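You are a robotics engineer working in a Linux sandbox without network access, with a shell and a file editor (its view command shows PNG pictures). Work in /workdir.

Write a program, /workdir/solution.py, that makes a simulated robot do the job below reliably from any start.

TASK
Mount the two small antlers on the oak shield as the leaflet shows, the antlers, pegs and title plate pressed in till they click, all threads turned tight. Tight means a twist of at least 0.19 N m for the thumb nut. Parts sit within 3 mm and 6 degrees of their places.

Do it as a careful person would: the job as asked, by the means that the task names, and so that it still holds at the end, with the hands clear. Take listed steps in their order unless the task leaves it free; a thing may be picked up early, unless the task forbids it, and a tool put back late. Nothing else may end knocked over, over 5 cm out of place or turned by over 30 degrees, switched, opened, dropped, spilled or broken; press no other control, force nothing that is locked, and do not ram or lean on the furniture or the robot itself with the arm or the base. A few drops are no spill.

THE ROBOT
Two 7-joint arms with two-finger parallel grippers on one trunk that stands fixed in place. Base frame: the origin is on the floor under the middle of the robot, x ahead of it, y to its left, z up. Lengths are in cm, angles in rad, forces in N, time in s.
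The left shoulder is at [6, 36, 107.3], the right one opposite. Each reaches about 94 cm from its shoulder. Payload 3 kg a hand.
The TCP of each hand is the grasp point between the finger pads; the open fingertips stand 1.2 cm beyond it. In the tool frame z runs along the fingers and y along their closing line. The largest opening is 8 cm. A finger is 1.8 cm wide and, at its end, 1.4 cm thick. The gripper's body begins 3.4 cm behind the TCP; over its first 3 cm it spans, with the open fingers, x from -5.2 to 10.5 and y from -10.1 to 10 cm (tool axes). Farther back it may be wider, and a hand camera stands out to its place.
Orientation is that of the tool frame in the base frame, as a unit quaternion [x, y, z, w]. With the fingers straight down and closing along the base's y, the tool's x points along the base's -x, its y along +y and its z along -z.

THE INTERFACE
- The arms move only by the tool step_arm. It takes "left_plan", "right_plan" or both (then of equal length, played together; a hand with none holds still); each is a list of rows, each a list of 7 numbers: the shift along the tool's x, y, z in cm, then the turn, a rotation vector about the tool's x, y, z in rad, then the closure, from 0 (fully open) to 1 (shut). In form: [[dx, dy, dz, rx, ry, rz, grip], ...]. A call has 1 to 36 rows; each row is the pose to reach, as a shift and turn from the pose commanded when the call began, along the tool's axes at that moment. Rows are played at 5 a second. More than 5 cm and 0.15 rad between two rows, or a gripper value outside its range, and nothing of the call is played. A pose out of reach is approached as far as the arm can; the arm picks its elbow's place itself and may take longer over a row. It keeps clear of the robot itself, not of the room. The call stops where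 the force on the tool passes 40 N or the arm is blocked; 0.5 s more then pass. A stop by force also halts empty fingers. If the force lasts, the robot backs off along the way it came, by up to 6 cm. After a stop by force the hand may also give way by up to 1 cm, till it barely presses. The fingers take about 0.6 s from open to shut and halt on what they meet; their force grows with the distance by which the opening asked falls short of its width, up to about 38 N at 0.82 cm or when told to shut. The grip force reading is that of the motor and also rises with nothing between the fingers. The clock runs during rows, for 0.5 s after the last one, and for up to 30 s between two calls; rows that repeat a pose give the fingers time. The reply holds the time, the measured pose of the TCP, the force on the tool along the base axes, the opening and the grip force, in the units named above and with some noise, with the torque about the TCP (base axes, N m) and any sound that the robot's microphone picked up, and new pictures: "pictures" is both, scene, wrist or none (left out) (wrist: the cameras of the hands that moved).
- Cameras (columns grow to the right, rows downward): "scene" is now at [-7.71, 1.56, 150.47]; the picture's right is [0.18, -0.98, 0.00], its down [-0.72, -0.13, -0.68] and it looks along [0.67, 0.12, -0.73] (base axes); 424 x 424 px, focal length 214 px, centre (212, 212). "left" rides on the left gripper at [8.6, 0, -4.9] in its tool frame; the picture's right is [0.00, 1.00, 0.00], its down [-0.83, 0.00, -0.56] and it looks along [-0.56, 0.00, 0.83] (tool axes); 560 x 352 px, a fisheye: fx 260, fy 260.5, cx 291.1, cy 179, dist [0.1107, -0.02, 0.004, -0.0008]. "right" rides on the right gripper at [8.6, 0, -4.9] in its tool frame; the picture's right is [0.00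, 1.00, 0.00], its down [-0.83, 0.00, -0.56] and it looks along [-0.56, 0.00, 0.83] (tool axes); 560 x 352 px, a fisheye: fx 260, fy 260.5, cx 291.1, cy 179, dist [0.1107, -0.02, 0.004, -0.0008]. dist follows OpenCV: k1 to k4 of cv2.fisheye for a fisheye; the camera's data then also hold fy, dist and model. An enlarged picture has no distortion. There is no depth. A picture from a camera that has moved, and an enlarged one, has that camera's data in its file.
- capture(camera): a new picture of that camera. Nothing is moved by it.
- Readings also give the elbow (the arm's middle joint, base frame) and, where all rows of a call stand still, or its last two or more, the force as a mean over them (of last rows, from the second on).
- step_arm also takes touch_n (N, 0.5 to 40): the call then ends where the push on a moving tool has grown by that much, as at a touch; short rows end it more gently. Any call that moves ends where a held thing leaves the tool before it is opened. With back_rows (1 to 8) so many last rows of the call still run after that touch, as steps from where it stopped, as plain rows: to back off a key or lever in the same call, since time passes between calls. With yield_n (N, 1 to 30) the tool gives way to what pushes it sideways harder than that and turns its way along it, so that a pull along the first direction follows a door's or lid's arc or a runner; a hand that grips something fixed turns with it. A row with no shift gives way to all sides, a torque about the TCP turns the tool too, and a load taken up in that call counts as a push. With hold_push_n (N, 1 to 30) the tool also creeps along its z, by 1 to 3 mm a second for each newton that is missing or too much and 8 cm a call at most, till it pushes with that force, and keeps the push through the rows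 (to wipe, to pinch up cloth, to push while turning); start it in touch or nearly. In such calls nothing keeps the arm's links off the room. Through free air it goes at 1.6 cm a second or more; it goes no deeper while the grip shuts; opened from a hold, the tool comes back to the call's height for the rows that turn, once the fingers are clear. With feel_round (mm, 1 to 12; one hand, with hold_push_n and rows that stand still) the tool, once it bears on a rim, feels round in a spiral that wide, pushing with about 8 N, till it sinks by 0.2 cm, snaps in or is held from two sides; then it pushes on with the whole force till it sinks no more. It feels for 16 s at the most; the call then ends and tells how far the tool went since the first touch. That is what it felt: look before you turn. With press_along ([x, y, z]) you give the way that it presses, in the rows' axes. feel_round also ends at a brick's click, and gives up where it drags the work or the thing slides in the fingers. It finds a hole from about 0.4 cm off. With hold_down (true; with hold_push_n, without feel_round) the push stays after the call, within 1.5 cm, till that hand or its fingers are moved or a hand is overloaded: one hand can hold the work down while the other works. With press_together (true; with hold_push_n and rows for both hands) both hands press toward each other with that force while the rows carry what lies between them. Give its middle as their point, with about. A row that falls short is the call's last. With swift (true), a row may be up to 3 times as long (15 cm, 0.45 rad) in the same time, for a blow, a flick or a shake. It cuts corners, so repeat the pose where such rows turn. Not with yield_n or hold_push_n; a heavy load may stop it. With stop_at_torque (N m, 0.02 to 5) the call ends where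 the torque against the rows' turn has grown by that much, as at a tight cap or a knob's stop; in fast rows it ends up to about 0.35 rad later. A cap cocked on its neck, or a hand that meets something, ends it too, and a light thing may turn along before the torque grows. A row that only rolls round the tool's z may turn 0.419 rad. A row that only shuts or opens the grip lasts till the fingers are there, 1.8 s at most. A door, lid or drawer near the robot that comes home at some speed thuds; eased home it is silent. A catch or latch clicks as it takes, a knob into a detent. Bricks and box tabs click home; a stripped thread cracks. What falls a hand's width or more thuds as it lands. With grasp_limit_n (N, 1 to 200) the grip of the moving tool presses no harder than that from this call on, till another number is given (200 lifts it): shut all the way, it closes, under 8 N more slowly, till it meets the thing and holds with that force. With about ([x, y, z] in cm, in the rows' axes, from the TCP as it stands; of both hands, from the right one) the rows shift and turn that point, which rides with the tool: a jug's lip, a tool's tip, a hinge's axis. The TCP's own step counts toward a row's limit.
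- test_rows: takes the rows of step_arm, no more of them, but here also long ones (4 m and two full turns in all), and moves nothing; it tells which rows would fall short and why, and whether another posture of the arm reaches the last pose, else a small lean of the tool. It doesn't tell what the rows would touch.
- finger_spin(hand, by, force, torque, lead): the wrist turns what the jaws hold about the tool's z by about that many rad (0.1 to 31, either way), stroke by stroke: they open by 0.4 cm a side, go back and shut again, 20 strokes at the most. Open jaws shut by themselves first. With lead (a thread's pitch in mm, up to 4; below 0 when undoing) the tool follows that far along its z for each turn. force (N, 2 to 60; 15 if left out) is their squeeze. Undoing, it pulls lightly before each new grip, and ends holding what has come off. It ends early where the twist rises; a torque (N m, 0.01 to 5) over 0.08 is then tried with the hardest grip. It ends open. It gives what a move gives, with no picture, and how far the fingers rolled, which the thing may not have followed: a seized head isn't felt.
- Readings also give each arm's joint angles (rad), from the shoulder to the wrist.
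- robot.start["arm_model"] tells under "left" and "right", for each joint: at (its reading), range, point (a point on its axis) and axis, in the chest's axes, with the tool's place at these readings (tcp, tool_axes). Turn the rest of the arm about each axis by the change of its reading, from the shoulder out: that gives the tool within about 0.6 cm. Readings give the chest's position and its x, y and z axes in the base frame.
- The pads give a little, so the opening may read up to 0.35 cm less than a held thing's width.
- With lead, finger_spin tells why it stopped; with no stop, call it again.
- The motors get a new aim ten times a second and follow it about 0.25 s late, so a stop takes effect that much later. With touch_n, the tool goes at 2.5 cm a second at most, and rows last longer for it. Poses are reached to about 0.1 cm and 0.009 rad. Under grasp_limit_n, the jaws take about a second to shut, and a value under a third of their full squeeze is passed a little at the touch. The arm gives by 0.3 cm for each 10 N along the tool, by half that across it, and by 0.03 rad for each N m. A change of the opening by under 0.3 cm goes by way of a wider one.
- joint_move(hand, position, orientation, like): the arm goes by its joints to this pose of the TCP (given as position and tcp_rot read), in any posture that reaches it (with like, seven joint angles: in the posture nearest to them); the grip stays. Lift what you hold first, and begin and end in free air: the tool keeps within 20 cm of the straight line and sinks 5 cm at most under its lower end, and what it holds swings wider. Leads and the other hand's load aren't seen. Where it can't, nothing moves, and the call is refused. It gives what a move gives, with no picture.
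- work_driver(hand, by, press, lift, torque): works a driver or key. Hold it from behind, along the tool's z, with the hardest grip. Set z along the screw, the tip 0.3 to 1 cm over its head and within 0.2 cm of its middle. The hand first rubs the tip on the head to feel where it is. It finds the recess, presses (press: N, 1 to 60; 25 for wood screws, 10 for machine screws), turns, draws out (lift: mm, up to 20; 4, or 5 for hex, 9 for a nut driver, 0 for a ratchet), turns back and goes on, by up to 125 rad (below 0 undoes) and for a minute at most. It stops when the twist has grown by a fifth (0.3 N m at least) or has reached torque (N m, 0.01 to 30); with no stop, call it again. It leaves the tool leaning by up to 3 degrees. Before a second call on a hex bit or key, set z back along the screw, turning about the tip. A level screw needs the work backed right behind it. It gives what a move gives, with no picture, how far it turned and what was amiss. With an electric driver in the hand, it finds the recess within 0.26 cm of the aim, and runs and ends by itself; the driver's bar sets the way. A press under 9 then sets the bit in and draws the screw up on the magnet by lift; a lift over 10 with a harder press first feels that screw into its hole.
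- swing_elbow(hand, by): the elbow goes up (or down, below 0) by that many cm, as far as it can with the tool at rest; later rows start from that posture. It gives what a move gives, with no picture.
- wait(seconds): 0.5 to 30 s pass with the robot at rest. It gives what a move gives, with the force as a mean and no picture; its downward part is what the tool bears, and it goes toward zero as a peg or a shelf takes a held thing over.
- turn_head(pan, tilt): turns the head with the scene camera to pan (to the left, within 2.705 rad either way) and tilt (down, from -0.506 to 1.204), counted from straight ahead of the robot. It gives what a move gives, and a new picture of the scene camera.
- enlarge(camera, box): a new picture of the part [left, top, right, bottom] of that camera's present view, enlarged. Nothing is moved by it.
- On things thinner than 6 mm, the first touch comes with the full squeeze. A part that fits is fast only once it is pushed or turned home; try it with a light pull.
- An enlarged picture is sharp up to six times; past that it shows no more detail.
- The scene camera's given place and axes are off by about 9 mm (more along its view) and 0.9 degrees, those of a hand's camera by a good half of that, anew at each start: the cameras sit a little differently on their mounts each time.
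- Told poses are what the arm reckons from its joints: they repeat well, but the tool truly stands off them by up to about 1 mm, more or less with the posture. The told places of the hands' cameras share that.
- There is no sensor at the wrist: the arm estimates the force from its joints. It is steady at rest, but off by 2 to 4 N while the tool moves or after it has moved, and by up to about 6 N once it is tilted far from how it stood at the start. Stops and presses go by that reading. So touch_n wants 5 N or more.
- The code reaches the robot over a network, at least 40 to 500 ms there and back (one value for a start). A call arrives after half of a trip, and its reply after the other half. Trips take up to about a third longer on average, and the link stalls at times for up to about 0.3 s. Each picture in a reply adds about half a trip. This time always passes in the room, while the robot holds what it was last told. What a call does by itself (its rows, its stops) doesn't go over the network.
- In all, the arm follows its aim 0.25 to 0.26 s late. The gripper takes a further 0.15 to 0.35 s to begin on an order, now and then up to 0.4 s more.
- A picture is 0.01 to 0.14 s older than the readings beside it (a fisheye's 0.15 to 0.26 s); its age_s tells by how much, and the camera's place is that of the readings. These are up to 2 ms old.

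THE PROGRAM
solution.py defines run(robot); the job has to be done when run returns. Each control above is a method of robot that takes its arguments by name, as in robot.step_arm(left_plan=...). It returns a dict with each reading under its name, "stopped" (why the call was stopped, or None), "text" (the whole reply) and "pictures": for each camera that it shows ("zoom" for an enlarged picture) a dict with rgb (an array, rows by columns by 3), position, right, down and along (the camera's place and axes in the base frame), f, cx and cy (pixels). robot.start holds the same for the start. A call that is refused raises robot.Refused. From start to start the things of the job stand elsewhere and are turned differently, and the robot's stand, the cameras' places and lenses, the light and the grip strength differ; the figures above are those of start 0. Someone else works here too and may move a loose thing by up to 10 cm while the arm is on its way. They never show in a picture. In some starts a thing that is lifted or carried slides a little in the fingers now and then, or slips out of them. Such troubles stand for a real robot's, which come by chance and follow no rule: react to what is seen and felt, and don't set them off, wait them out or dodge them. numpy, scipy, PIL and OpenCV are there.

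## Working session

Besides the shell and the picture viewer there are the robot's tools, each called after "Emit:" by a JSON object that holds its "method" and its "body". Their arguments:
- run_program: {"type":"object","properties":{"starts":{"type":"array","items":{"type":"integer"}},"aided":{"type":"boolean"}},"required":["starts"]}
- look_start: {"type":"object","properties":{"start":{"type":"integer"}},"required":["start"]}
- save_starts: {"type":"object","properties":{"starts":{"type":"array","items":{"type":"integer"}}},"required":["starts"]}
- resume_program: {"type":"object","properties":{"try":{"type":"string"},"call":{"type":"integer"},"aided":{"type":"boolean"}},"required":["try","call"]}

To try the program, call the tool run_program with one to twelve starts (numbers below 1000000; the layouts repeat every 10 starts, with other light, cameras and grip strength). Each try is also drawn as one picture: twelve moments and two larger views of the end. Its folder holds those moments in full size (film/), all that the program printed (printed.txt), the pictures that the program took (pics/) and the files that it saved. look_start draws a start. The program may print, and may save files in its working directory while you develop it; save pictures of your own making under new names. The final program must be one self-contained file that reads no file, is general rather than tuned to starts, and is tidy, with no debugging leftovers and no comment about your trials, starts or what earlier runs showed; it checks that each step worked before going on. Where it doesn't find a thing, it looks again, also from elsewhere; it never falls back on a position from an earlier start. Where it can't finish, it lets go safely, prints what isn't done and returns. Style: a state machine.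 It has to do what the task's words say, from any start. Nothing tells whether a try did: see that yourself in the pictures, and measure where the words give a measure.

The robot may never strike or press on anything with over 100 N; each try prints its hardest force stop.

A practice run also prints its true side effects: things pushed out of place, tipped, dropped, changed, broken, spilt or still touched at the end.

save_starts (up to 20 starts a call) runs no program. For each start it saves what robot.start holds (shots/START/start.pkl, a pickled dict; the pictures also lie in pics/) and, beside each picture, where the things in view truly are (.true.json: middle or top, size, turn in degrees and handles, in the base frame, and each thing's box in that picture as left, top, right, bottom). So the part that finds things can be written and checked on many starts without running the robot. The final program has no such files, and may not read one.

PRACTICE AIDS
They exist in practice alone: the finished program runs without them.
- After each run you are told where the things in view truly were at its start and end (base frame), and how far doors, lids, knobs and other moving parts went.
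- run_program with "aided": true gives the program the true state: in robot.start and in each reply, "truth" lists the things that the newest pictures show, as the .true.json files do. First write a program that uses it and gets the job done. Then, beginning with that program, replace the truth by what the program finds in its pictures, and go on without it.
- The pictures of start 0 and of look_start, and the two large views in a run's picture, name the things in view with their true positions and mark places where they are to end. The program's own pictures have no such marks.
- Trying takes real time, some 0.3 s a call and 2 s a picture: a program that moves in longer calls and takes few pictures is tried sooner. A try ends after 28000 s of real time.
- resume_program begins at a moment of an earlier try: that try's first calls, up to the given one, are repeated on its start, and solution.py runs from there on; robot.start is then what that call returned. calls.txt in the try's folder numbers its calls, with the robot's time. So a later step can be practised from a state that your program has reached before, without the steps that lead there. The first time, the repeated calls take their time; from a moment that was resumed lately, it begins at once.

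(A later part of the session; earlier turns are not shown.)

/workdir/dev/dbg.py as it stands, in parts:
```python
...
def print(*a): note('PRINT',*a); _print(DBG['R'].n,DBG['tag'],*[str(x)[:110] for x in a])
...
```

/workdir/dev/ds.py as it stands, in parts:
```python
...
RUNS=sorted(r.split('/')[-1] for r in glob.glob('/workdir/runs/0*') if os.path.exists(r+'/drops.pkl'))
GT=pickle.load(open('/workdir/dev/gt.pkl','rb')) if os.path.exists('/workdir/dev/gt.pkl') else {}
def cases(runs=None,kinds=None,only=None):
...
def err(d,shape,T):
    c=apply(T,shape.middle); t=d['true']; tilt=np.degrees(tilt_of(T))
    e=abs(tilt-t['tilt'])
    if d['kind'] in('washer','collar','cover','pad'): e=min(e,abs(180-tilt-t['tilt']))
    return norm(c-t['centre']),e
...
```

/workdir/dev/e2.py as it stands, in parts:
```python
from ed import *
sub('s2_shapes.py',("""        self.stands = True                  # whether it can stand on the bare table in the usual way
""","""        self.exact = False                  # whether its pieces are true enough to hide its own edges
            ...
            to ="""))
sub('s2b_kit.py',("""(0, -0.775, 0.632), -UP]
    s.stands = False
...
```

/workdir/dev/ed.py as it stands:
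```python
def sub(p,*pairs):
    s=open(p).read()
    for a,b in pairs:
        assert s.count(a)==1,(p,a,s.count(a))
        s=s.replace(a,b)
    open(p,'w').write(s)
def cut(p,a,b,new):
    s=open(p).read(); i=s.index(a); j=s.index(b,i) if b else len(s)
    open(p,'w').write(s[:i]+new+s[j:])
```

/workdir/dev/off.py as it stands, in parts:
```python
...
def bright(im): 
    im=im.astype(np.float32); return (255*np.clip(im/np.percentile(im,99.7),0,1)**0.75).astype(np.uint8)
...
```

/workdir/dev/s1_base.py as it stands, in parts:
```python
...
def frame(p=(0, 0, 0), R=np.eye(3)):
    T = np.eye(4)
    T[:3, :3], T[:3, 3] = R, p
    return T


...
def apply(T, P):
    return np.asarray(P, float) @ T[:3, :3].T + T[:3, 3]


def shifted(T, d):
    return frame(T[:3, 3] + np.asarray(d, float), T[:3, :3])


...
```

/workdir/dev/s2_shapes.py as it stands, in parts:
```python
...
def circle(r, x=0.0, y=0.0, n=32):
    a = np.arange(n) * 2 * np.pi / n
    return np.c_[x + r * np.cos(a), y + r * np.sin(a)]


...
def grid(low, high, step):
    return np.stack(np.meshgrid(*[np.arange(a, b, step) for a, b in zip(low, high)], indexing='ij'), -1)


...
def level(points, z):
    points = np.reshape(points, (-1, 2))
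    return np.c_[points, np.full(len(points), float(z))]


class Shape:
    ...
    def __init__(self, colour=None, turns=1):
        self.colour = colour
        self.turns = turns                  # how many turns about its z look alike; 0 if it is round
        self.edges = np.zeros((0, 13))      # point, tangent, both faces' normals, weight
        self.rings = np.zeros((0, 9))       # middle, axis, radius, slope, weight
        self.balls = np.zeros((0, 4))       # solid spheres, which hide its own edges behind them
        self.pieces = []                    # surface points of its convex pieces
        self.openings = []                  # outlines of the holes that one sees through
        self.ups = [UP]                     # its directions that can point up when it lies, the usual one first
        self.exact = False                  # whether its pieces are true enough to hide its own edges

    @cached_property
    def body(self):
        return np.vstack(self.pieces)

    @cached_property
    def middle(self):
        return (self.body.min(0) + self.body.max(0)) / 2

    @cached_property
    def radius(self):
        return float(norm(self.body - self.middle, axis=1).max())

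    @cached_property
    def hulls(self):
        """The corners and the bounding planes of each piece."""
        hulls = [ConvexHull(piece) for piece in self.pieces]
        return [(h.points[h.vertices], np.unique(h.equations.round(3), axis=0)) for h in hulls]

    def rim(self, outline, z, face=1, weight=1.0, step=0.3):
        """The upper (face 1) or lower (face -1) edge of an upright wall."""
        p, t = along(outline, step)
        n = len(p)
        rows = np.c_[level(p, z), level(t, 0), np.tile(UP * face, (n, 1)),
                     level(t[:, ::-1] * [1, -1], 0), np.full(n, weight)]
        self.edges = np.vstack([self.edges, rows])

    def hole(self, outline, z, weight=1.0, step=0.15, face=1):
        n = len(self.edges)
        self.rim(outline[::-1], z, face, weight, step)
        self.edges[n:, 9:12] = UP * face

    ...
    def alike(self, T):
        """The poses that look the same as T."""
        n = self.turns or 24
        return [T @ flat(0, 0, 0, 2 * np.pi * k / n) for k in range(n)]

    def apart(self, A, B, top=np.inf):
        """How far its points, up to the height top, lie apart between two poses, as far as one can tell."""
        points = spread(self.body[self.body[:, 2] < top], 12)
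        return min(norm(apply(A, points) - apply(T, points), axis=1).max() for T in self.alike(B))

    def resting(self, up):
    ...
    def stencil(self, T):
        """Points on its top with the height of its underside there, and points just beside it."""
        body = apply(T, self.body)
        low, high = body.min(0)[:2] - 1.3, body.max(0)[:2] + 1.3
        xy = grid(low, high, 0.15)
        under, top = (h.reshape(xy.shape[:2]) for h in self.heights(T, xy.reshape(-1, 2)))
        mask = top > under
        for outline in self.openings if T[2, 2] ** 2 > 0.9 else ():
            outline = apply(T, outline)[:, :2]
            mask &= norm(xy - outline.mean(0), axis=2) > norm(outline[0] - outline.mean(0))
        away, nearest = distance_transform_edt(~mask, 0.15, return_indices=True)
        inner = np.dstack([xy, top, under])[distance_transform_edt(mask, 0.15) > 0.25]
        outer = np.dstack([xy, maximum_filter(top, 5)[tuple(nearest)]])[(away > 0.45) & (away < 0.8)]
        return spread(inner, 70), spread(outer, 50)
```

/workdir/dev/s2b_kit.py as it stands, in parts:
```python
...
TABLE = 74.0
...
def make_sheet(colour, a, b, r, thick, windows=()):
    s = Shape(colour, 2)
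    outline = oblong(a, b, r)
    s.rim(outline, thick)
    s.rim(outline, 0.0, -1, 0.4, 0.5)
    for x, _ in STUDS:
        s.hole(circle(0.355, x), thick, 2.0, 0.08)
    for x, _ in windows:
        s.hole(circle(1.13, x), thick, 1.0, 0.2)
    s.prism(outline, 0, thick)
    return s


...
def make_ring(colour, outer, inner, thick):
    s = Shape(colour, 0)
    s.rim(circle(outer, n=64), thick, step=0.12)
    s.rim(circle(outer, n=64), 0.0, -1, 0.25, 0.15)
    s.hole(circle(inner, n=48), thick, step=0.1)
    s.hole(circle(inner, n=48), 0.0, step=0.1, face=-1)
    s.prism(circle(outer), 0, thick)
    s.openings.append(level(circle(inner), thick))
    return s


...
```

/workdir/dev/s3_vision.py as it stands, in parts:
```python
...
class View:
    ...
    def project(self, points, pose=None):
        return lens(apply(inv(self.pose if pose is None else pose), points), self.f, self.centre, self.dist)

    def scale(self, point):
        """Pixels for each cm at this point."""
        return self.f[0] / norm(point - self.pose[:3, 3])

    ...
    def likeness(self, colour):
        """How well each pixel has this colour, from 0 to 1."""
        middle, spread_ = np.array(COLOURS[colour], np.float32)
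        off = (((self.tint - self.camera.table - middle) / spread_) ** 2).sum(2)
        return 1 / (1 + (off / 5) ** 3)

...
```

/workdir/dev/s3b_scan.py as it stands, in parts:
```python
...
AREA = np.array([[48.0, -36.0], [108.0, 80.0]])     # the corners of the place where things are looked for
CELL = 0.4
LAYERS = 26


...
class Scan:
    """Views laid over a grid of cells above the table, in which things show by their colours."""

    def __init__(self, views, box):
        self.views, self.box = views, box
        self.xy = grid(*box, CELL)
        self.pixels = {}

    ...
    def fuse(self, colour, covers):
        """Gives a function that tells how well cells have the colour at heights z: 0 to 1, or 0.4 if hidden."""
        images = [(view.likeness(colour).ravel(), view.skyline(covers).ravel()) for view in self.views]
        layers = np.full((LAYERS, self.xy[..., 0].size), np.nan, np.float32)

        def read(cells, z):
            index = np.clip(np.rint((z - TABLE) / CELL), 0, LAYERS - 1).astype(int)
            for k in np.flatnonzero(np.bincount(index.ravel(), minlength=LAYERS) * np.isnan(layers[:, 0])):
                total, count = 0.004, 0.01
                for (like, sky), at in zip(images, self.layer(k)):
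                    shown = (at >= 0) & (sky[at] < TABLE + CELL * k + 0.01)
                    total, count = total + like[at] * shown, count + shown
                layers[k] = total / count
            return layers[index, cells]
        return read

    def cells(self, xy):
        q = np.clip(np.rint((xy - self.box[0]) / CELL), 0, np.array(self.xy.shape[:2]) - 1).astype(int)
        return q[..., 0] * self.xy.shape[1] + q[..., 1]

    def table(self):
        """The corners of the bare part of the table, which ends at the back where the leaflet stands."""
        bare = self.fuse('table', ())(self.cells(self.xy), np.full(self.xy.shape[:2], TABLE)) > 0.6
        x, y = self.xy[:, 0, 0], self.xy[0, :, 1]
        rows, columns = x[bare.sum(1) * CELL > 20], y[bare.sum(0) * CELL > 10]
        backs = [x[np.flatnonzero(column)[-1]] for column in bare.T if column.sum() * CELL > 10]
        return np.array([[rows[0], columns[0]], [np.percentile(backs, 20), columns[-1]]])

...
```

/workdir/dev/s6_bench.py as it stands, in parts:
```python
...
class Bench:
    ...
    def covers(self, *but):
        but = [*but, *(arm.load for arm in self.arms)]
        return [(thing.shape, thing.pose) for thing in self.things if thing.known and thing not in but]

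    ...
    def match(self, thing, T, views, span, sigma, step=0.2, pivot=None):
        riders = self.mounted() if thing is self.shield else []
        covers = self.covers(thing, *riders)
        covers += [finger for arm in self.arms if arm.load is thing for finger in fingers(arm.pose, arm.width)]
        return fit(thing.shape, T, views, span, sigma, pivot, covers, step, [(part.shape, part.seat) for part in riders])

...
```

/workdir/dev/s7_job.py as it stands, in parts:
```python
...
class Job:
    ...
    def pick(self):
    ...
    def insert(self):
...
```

```bash
cd /workdir/dev; cat > /tmp/e.py <<'EOF'
import sys; sys.path.insert(0,'/workdir/dev')
from ed import *
sub('s2_shapes.py',('''    def rim(self, outline, z, face=1''','''    @cached_property
    def probes(self):
        """Points just under its surface and points just off it."""
        points = np.random.default_rng(0).uniform(self.body.min(0) - 0.6, self.body.max(0) + 0.6, (30000, 3))
        out = np.min([(points @ planes[:, :3].T + planes[:, 3]).max(1) for _, planes in self.hulls], 0)
        for x, y, radius in self.openings:
            out = np.maximum(out, radius - norm(points[:, :2] - [x, y], axis=1))
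        return points[(out > -0.35) & (out < -0.06)][:120], points[(out > 0.3) & (out < 0.6)][:120]

    def rim(self, outline, z, face=1'''),
("self.openings = []                  # outlines of the holes that one sees through","self.openings = []                  # x, y and radius of the holes that one sees through"),
('''        for outline in self.openings if T[2, 2] ** 2 > 0.9 else ():
            outline = apply(T, outline)[:, :2]
            mask &= norm(xy - outline.mean(0), axis=2) > norm(outline[0] - outline.mean(0))
''','''        for x, y, radius in self.openings if T[2, 2] ** 2 > 0.9 else ():
            mask &= norm(xy - apply(T, [x, y, 0])[:2], axis=2) > radius
'''))
sub('s2b_kit.py',("    s.openings.append(level(circle(inner), thick))\n","    s.openings.append((0, 0, inner))\n"),
("        s.hole(circle(1.13, x), thick, 1.0, 0.2)\n","        s.hole(circle(1.13, x), thick, 1.0, 0.2)\n        s.openings.append((x, 0, 1.13))\n"))
s=open('s3b_scan.py').read()
s=s.replace("CELL = 0.4\nLAYERS = 26\n","CEILING = 12.0      # nothing lies higher over the table\n")
s=s.replace("""    def __init__(self, views, box):
        self.views, self.box = views, box
        self.xy = grid(*box, CELL)""","""    def __init__(self, views, box, cell=0.4):
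        self.views, self.box, self.cell = views, box, cell
        self.xy = grid(*box, cell)""")
s=s.replace("np.full((LAYERS, self","np.full((int(CEILING / self.cell), self").replace("LAYERS - 1","len(layers) - 1").replace("minlength=LAYERS","minlength=len(layers)").replace("CELL","self.cell")
s=s.rstrip('\n')+'''

    def climb(self, shape, covers, T, count):
        """The poses about the place of T, turned in any way, in which a shape agrees best with the colours."""
        def scores(turns, middles):
            on, off = ((points - shape.middle) @ turns.transpose(0, 2, 1) + middles[:, None] for points in shape.probes)
            sunk = np.maximum(TABLE - on[..., 2].min(1), 0)
            return read(self.cells(on[..., :2]), on[..., 2]).mean(1) - read(self.cells(off[..., :2]), off[..., 2]).mean(1) - 0.3 * sunk

        read, random = self.fuse(shape.colour, covers), np.random.default_rng(0)
        turns = np.vstack([np.tile(T[:3, :3], (60, 1, 1)), Rotation.from_quat(random.normal(size=(340, 4))).as_matrix()])
        middles = np.tile(apply(T, shape.middle), (len(turns), 1))
        best = scores(turns, middles)
        for step in np.geomspace(0.5, 0.08, 45):
            moves = step * random.normal(size=(2, len(turns), 3)) * (random.random((2, len(turns), 1)) < 0.7)
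            tried = Rotation.from_rotvec(moves[0] / shape.radius ** 0.5).as_matrix() @ turns, middles + moves[1]
            score = scores(*tried)
            better = score > best
            best[better], turns[better], middles[better] = score[better], tried[0][better], tried[1][better]
        found = []
        for k in np.argsort(-best):
            pose = frame(middles[k], turns[k]) @ frame(-shape.middle)
            if len(found) < count and best[k] > 0.7 * best.max() and all(shape.apart(pose, other) > 0.9 for _, other in found):
                found.append((best[k], pose))
        return found
'''
open('s3b_scan.py','w').write(s)
sub('s2_shapes.py',('''        return min(norm(apply(A, points) - apply(T, points), axis=1).max() for T in self.alike(B))
''','''        return min(norm(apply(A, points) - apply(T, points), axis=1).max() for T in self.alike(B))
'''))
EOF
python3 /tmp/e.py; cat > t25.py <<'EOF'
from ds import *
def make_out(b,th,T,views,verbose=None):
    sh=th.shape; covers=b.covers(th); c=apply(T,sh.middle)
    scan=Scan(views,c[:2]+(sh.radius+3.0)*np.array([[-1],[1]]),0.12+0.02*sh.radius)
    out=[]
    for score,G in scan.climb(sh,covers,T,6):
        f=b.match(th,G,views,[0.25,0.25,0.25,0,0,0],[0.5,0.5,0.5,0.2,0.2,0.2],0.2)
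        f=b.match(th,f.pose,views,[0]*6,[0.5,0.5,0.5,0.2,0.2,0.2],0.15)
        out.append((score+f.match,score,f,G))
    return sorted(out,key=lambda o:-o[0])
if __name__=='__main__':
  for run,i,d,b,th,far,near in cases(sys.argv[1].split(',')):
    t=time.time(); T=shifted(d['last'],np.array(d['true']['centre'])-apply(d['last'],th.shape.middle))
    out=make_out(b,th,T,near); t=time.time()-t
    E=[err(d,th.shape,o[2].pose) for o in out]; good=[k for k,e in enumerate(E) if e[0]<0.45 and e[1]<10]
    print(run[-2:],i,d['kind'][:6],d['true']['tilt'],'%.0fs'%t,' '.join('[%.2f %.2f|%.1f %.0f]'%(o[1],o[2].match,*e) for o,e in zip(out[:3],E)),'' if good[:1]==[0] else f'<<<< {good}',flush=True)
    if good: pickle.dump(out[good[0]][2].pose,open(f'/tmp/gt_{run}_{i}.pkl','wb'))
EOF
export OMP_NUM_THREADS=1 OPENBLAS_NUM_THREADS=1; (python3 t25.py 40,42,43 > /tmp/a1.txt 2>&1 &) ; python3 t25.py 45,46,49 > /tmp/a2.txt 2>&1; sleep 25; cat /tmp/a1.txt /tmp/a2.txt
```

```text
40 0 cover 13 1s [0.37 0.90|0.2 2] [0.32 0.94|0.1 1] [0.30 0.94|0.1 1] 
40 1 washer 0 1s [0.46 0.98|0.2 1] [0.46 0.81|0.1 3] [0.41 0.54|0.2 62] 
40 2 washer 0 1s [0.57 0.95|0.1 0] [0.57 0.64|0.1 3] [0.53 0.54|1.3 64] 
40 3 nut 0 1s [0.46 0.48|0.7 132] [0.45 0.43|0.6 133] [0.45 0.40|0.7 136] <<<< []
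40 4 nut 180 1s [0.36 0.62|0.3 35] [0.36 0.57|0.6 5] [0.35 0.55|0.4 153] <<<< []
40 5 collar 56 1s [0.55 0.96|0.1 2] [0.53 0.92|0.1 3] [0.43 0.67|0.2 11] 
40 6 collar 0 1s [0.59 0.99|0.1 1] [0.59 0.99|0.1 2] [0.46 0.99|0.1 1] 
40 7 peg 0 1s [0.49 0.85|0.1 0] [0.41 0.41|0.1 168] [0.42 0.39|1.1 171] 
40 8 peg 86 1s [0.53 0.89|0.1 0] [0.47 0.89|0.1 0] [0.40 0.65|0.4 7] 
40 9 peg 86 1s [0.53 0.87|0.2 1] [0.49 0.87|0.2 1] [0.41 0.87|0.2 1] 
40 10 forked 92 1s [0.38 0.39|0.3 67] [0.37 0.36|1.1 64] [0.34 0.36|0.7 75] <<<< []
40 11 three- 157 1s [0.43 0.92|0.1 0] [0.36 0.59|0.3 8] [0.37 0.53|0.8 5] 
42 0 cover 7 1s [0.38 0.99|0.1 1] [0.36 0.99|0.1 1] [0.35 0.99|0.1 1] 
42 1 washer 0 1s [0.58 1.00|0.1 1] [0.59 0.97|0.1 3] [0.51 0.84|0.2 13] 
42 2 washer 0 1s [0.40 0.97|0.2 2] [0.40 0.83|0.2 15] [0.41 0.49|1.1 60] 
42 3 nut 0 1s [0.40 0.52|0.6 99] [0.38 0.51|0.4 39] [0.41 0.47|0.5 115] <<<< []
42 4 nut 0 1s [0.44 0.92|0.2 0] [0.44 0.92|0.2 0] [0.44 0.51|0.8 134] 
42 5 collar 0 1s [0.51 1.00|0.1 1] [0.51 0.98|0.1 3] [0.43 1.00|0.1 1] 
42 6 collar 9 1s [0.49 0.99|0.1 1] [0.42 0.99|0.1 1] [0.48 0.92|0.2 2] 
42 7 plate 180 1s [0.20 0.63|0.5 109] [0.18 0.51|0.6 117] [0.16 0.44|2.0 62] <<<< []
42 8 peg 86 1s [0.45 0.78|0.1 1] [0.37 0.79|0.1 0] [0.40 0.67|0.1 6] 
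42 9 peg 86 1s [0.53 0.86|0.2 1] [0.46 0.86|0.2 1] [0.47 0.64|0.5 7] 
42 10 peg 0 1s [0.50 0.89|0.1 0] [0.43 0.88|0.1 0] [0.40 0.60|0.3 15] 
42 11 forked 157 1s [0.34 0.93|0.2 0] [0.32 0.58|0.6 3] [0.36 0.43|0.4 72] 
42 12 three- 157 1s [0.32 0.90|0.4 0] [0.31 0.90|0.4 0] [0.35 0.47|0.8 6] 
43 0 cover 2 1s [0.32 0.98|0.1 0] [0.31 0.98|0.1 0] [0.31 0.98|0.1 0] 
43 1 washer 180 1s [0.70 1.00|0.1 2] [0.66 0.98|0.1 1] [0.56 0.97|0.1 1] 
43 2 washer 0 1s [0.58 0.99|0.1 1] [0.61 0.96|0.1 3] [0.51 0.99|0.1 1] 
43 3 nut 0 1s [0.54 0.91|0.1 0] [0.50 0.56|0.9 64] [0.55 0.51|0.8 133] 
43 4 nut 0 1s [0.43 0.91|0.1 0] [0.41 0.54|0.4 21] [0.43 0.47|0.9 58] 
43 5 collar 0 1s [0.53 1.00|0.1 2] [0.51 0.99|0.1 1] [0.42 0.99|0.1 1] 
43 6 collar 48 1s [0.49 0.92|0.1 1] [0.50 0.86|0.1 3] [0.43 0.77|0.3 11] 
43 7 plate 49 1s [0.47 0.92|0.2 7] [0.47 0.68|1.3 78] [0.45 0.69|1.3 78] 
43 8 peg 0 1s [0.44 0.83|0.1 0] [0.42 0.83|0.1 0] [0.34 0.39|1.2 34] 
43 9 peg 86 1s [0.42 0.79|0.1 2] [0.45 0.63|0.2 7] [0.47 0.51|0.4 4] 
43 10 peg 0 1s [0.37 0.75|0.1 1] [0.41 0.38|0.5 11] [0.33 0.35|1.3 153] 
43 11 forked 92 1s [0.27 0.86|0.1 1] [0.26 0.86|0.1 1] [0.26 0.86|0.2 0] 
43 12 three- 157 1s [0.35 0.86|0.2 0] [0.34 0.61|0.5 5] [0.29 0.44|0.8 6] 
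45 0 cover 7 1s [0.30 0.94|0.1 0] [0.30 0.94|0.1 0] [0.31 0.81|0.3 5] 
45 1 washer 0 1s [0.59 0.97|0.1 1] [0.54 0.98|0.1 0] [0.54 0.97|0.1 1] 
45 2 washer 0 1s [0.54 0.95|0.1 0] [0.49 0.78|0.2 13] [0.58 0.68|0.2 15] 
45 3 nut 0 1s [0.54 0.51|0.3 54] [0.53 0.51|0.7 177] [0.54 0.49|0.3 34] <<<< []
45 4 collar 9 1s [0.30 0.99|0.1 1] [0.30 0.99|0.1 1] [0.33 0.95|0.1 1] 
45 5 collar 59 1s [0.43 0.93|0.2 2] [0.42 0.91|0.2 3] [0.34 0.74|0.3 12] 
45 6 peg 86 1s [0.52 0.86|0.1 0] [0.47 0.85|0.1 0] [0.44 0.50|1.1 4] 
45 7 peg 85 1s [0.48 0.81|0.1 0] [0.47 0.82|0.1 0] [0.44 0.80|0.1 0] 
45 8 forked 100 1s [0.25 0.90|0.2 0] [0.32 0.41|0.6 58] [0.27 0.39|1.3 45] 
45 9 three- 50 1s [0.45 0.93|0.2 0] [0.39 0.93|0.2 0] [0.38 0.93|0.2 0] 
46 0 cover 11 1s [0.38 0.87|0.2 1] [0.31 0.93|0.0 0] [0.30 0.93|0.0 0] 
46 1 washer 0 1s [0.49 0.98|0.1 1] [0.43 0.98|0.1 1] [0.49 0.87|0.1 4] 
46 2 washer 0 1s [0.51 0.96|0.1 0] [0.45 0.96|0.1 0] [0.51 0.77|0.1 1] 
46 3 nut 180 1s [0.44 0.77|0.1 3] [0.50 0.58|0.3 34] [0.45 0.57|0.2 123] 
46 4 nut 180 1s [0.51 0.67|0.3 154] [0.52 0.61|0.2 34] [0.50 0.63|0.4 25] <<<< []
46 5 collar 0 1s [0.58 0.98|0.1 1] [0.60 0.90|0.0 3] 
46 6 collar 0 1s [0.68 0.99|0.1 2] [0.67 1.00|0.1 1] [0.52 1.00|0.1 1] 
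46 7 plate 180 1s [0.21 0.59|0.4 121] [0.17 0.47|1.7 73] [0.19 0.43|0.6 27] <<<< []
46 8 peg 86 1s [0.54 0.84|0.1 1] [0.53 0.84|0.1 1] [0.45 0.47|1.0 17] 
46 9 peg 86 1s [0.32 0.51|0.5 2] [0.34 0.45|0.8 5] [0.34 0.44|0.5 1] <<<< []
46 10 peg 91 1s [0.47 0.81|0.1 0] [0.46 0.82|0.1 0] [0.39 0.81|0.1 0] 
46 11 forked 157 1s [0.36 0.89|0.2 0] [0.35 0.46|0.6 68] [0.33 0.40|0.8 100] 
46 12 three- 50 1s [0.46 0.96|0.3 1] [0.42 0.96|0.3 1] [0.42 0.96|0.3 1] 
49 0 cover 38 1s [0.42 0.88|0.1 1] [0.38 0.89|0.1 1] [0.37 0.89|0.1 1] 
49 1 washer 165 1s [0.66 0.97|0.1 2] [0.60 0.97|0.1 2] [0.69 0.79|0.1 2] 
49 2 washer 0 1s [0.52 0.96|0.2 1] [0.43 0.96|0.2 2] [0.49 0.71|0.2 12] 
49 3 nut 0 1s [0.42 0.41|1.0 59] [0.42 0.40|1.6 31] [0.41 0.38|1.1 70] <<<< []
49 4 nut 180 1s [0.41 0.76|0.4 152] [0.38 0.61|0.3 105] [0.38 0.61|0.3 24] <<<< []
49 5 collar 18 1s [0.57 0.99|0.1 1] [0.58 0.91|0.2 1] [0.47 0.99|0.1 1] 
49 6 collar 0 1s [0.48 0.99|0.1 2] [0.47 1.00|0.1 1] [0.43 1.00|0.1 1] 
49 7 plate 160 1s [0.14 0.65|0.6 105] [0.17 0.36|0.9 46] [0.13 0.39|0.8 47] <<<< []
49 8 peg 81 1s [0.49 0.77|0.1 1] [0.44 0.61|0.4 20] [0.40 0.59|0.3 1] 
49 9 peg 86 1s [0.50 0.74|0.1 1] [0.45 0.75|0.1 1] [0.45 0.75|0.1 1] 
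49 10 forked 157 1s [0.33 0.56|0.7 6] [0.37 0.51|0.6 80] [0.38 0.42|0.3 91] <<<< []
49 11 three- 25 1s [0.36 0.87|0.2 0] [0.34 0.87|0.2 0] [0.33 0.61|0.5 2] 
```

```bash
cd /workdir/dev; cat > t26.py <<'EOF'
from ds import *
rows=[]
for spec in sys.argv[1:]:
    r,i=spec.split(':')
    for run,i,d,b,th,far,near in cases([r],None,[int(i)]):
        c=np.array(d['true']['centre']); row=[]
        for v in near[:3]:
            u=v.project(c); h=int(v.scale(c)*(th.shape.radius+1.0))
            cr=lambda im:cv2.resize(cv2.getRectSubPix(im,(2*h,2*h),tuple(map(float,u))),(220,220),interpolation=cv2.INTER_CUBIC)
            row+=[cr(bright(v.rgb)),cr(np.dstack([(v.likeness(th.shape.colour)*255).astype(np.uint8)]*3))]
            print(spec,(v.pick(v.tint,u+np.array([[0,0],[6,0],[-6,0],[0,6]]))-v.camera.table).round(2).tolist())
        rows.append(np.hstack(row))
cv2.imwrite('/workdir/pics/a.png',np.vstack(rows)[...,::-1])
EOF
python3 t26.py 42:7 49:7 40:3 46:4 46:9
```

```text
42:7 [[1.9299999475479126, 0.5, -0.27000001072883606], [1.899999976158142, 0.49000000953674316, -0.27000001072883606], [1.9700000286102295, 0.5199999809265137, -0.2800000011920929], [1.940000057220459, 0.5099999904632568, -0.27000001072883606]]
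42:7 [[1.4299999475479126, 0.36000001430511475, 0.8399999737739563], [1.4500000476837158, 0.36000001430511475, 0.7799999713897705], [1.3700000047683716, 0.3400000035762787, 0.9100000262260437], [1.409999966621399, 0.3499999940395355, 0.8600000143051147]]
42:7 [[2.0899999141693115, 0.5699999928474426, -0.41999998688697815], [2.0799999237060547, 0.5600000023841858, -0.41999998688697815], [2.0199999809265137, 0.5299999713897705, -0.4000000059604645], [2.1700000762939453, 0.6000000238418579, -0.46000000834465027]]
49:7 [[1.840000033378601, 0.4399999976158142, -0.3700000047683716], [1.8899999856948853, 0.4699999988079071, -0.38999998569488525], [1.8600000143051147, 0.46000000834465027, -0.3799999952316284], [1.809999942779541, 0.44999998807907104, -0.3499999940395355]]
49:7 [[1.5499999523162842, 0.36000001430511475, 0.3100000023841858], [1.600000023841858, 0.3700000047683716, 0.23000000417232513], [1.5399999618530273, 0.36000001430511475, 0.3700000047683716], [1.590000033378601, 0.3700000047683716, 0.28999999165534973]]
49:7 [[2.0, 0.550000011920929, -0.4000000059604645], [1.9900000095367432, 0.5400000214576721, -0.3799999952316284], [1.940000057220459, 0.5199999809265137, -0.3700000047683716], [1.8799999952316284, 0.49000000953674316, -0.33000001311302185]]
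40:3 [[1.840000033378601, 0.4699999988079071, -0.33000001311302185], [1.8300000429153442, 0.46000000834465027, -0.3199999928474426], [1.840000033378601, 0.46000000834465027, -0.33000001311302185], [2.049999952316284, 0.4399999976158142, -1.1299999952316284]]
40:3 [[1.4600000381469727, 0.3499999940395355, 0.4099999964237213], [1.5, 0.3700000047683716, 0.3799999952316284], [1.4700000286102295, 0.36000001430511475, 0.4300000071525574], [2.0899999141693115, 0.25999999046325684, -1.7200000286102295]]
40:3 [[1.809999942779541, 0.44999998807907104, -0.3199999928474426], [1.8300000429153442, 0.46000000834465027, -0.3199999928474426], [1.850000023841858, 0.4699999988079071, -0.3400000035762787], [1.8300000429153442, 0.38999998569488525, -0.8600000143051147]]
46:4 [[2.7699999809265137, 0.7900000214576721, -1.2400000095367432], [2.4100000858306885, 0.6200000047683716, -1.1200000047683716], [2.880000114440918, 0.8199999928474426, -0.8700000047683716], [1.5499999523162842, 0.3400000035762787, -0.36000001430511475]]
46:4 [[1.5099999904632568, 0.3199999928474426, 0.019999999552965164], [1.5499999523162842, 0.3400000035762787, -0.1599999964237213], [2.4800000190734863, 0.6100000143051147, -1.0700000524520874], [1.6799999475479126, 0.4000000059604645, -0.6499999761581421]]
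46:4 [[1.7200000286102295, 0.4099999964237213, -0.6100000143051147], [2.5199999809265137, 0.699999988079071, -0.800000011920929], [2.0, 0.5299999713897705, -1.2799999713897705], [1.9700000286102295, 0.49000000953674316, -1.2000000476837158]]
46:9 [[0.8500000238418579, -0.019999999552965164, -0.38999998569488525], [0.8500000238418579, -0.009999999776482582, -0.6499999761581421], [0.8999999761581421, -0.019999999552965164, -0.25], [0.8199999928474426, -0.019999999552965164, -0.4399999976158142]]
46:9 [[0.7699999809265137, -0.03999999910593033, -0.46000000834465027], [0.5299999713897705, -0.05999999865889549, -0.07999999821186066], [0.8700000047683716, -0.029999999329447746, -0.7400000095367432], [0.550000011920929, -0.07000000029802322, -0.17000000178813934]]
46:9 [[0.7699999809265137, -0.03999999910593033, -0.28999999165534973], [0.7900000214576721, -0.03999999910593033, -0.27000001072883606], [0.699999988079071, -0.03999999910593033, -0.3199999928474426], [0.8500000238418579, -0.029999999329447746, -0.5299999713897705]]
```

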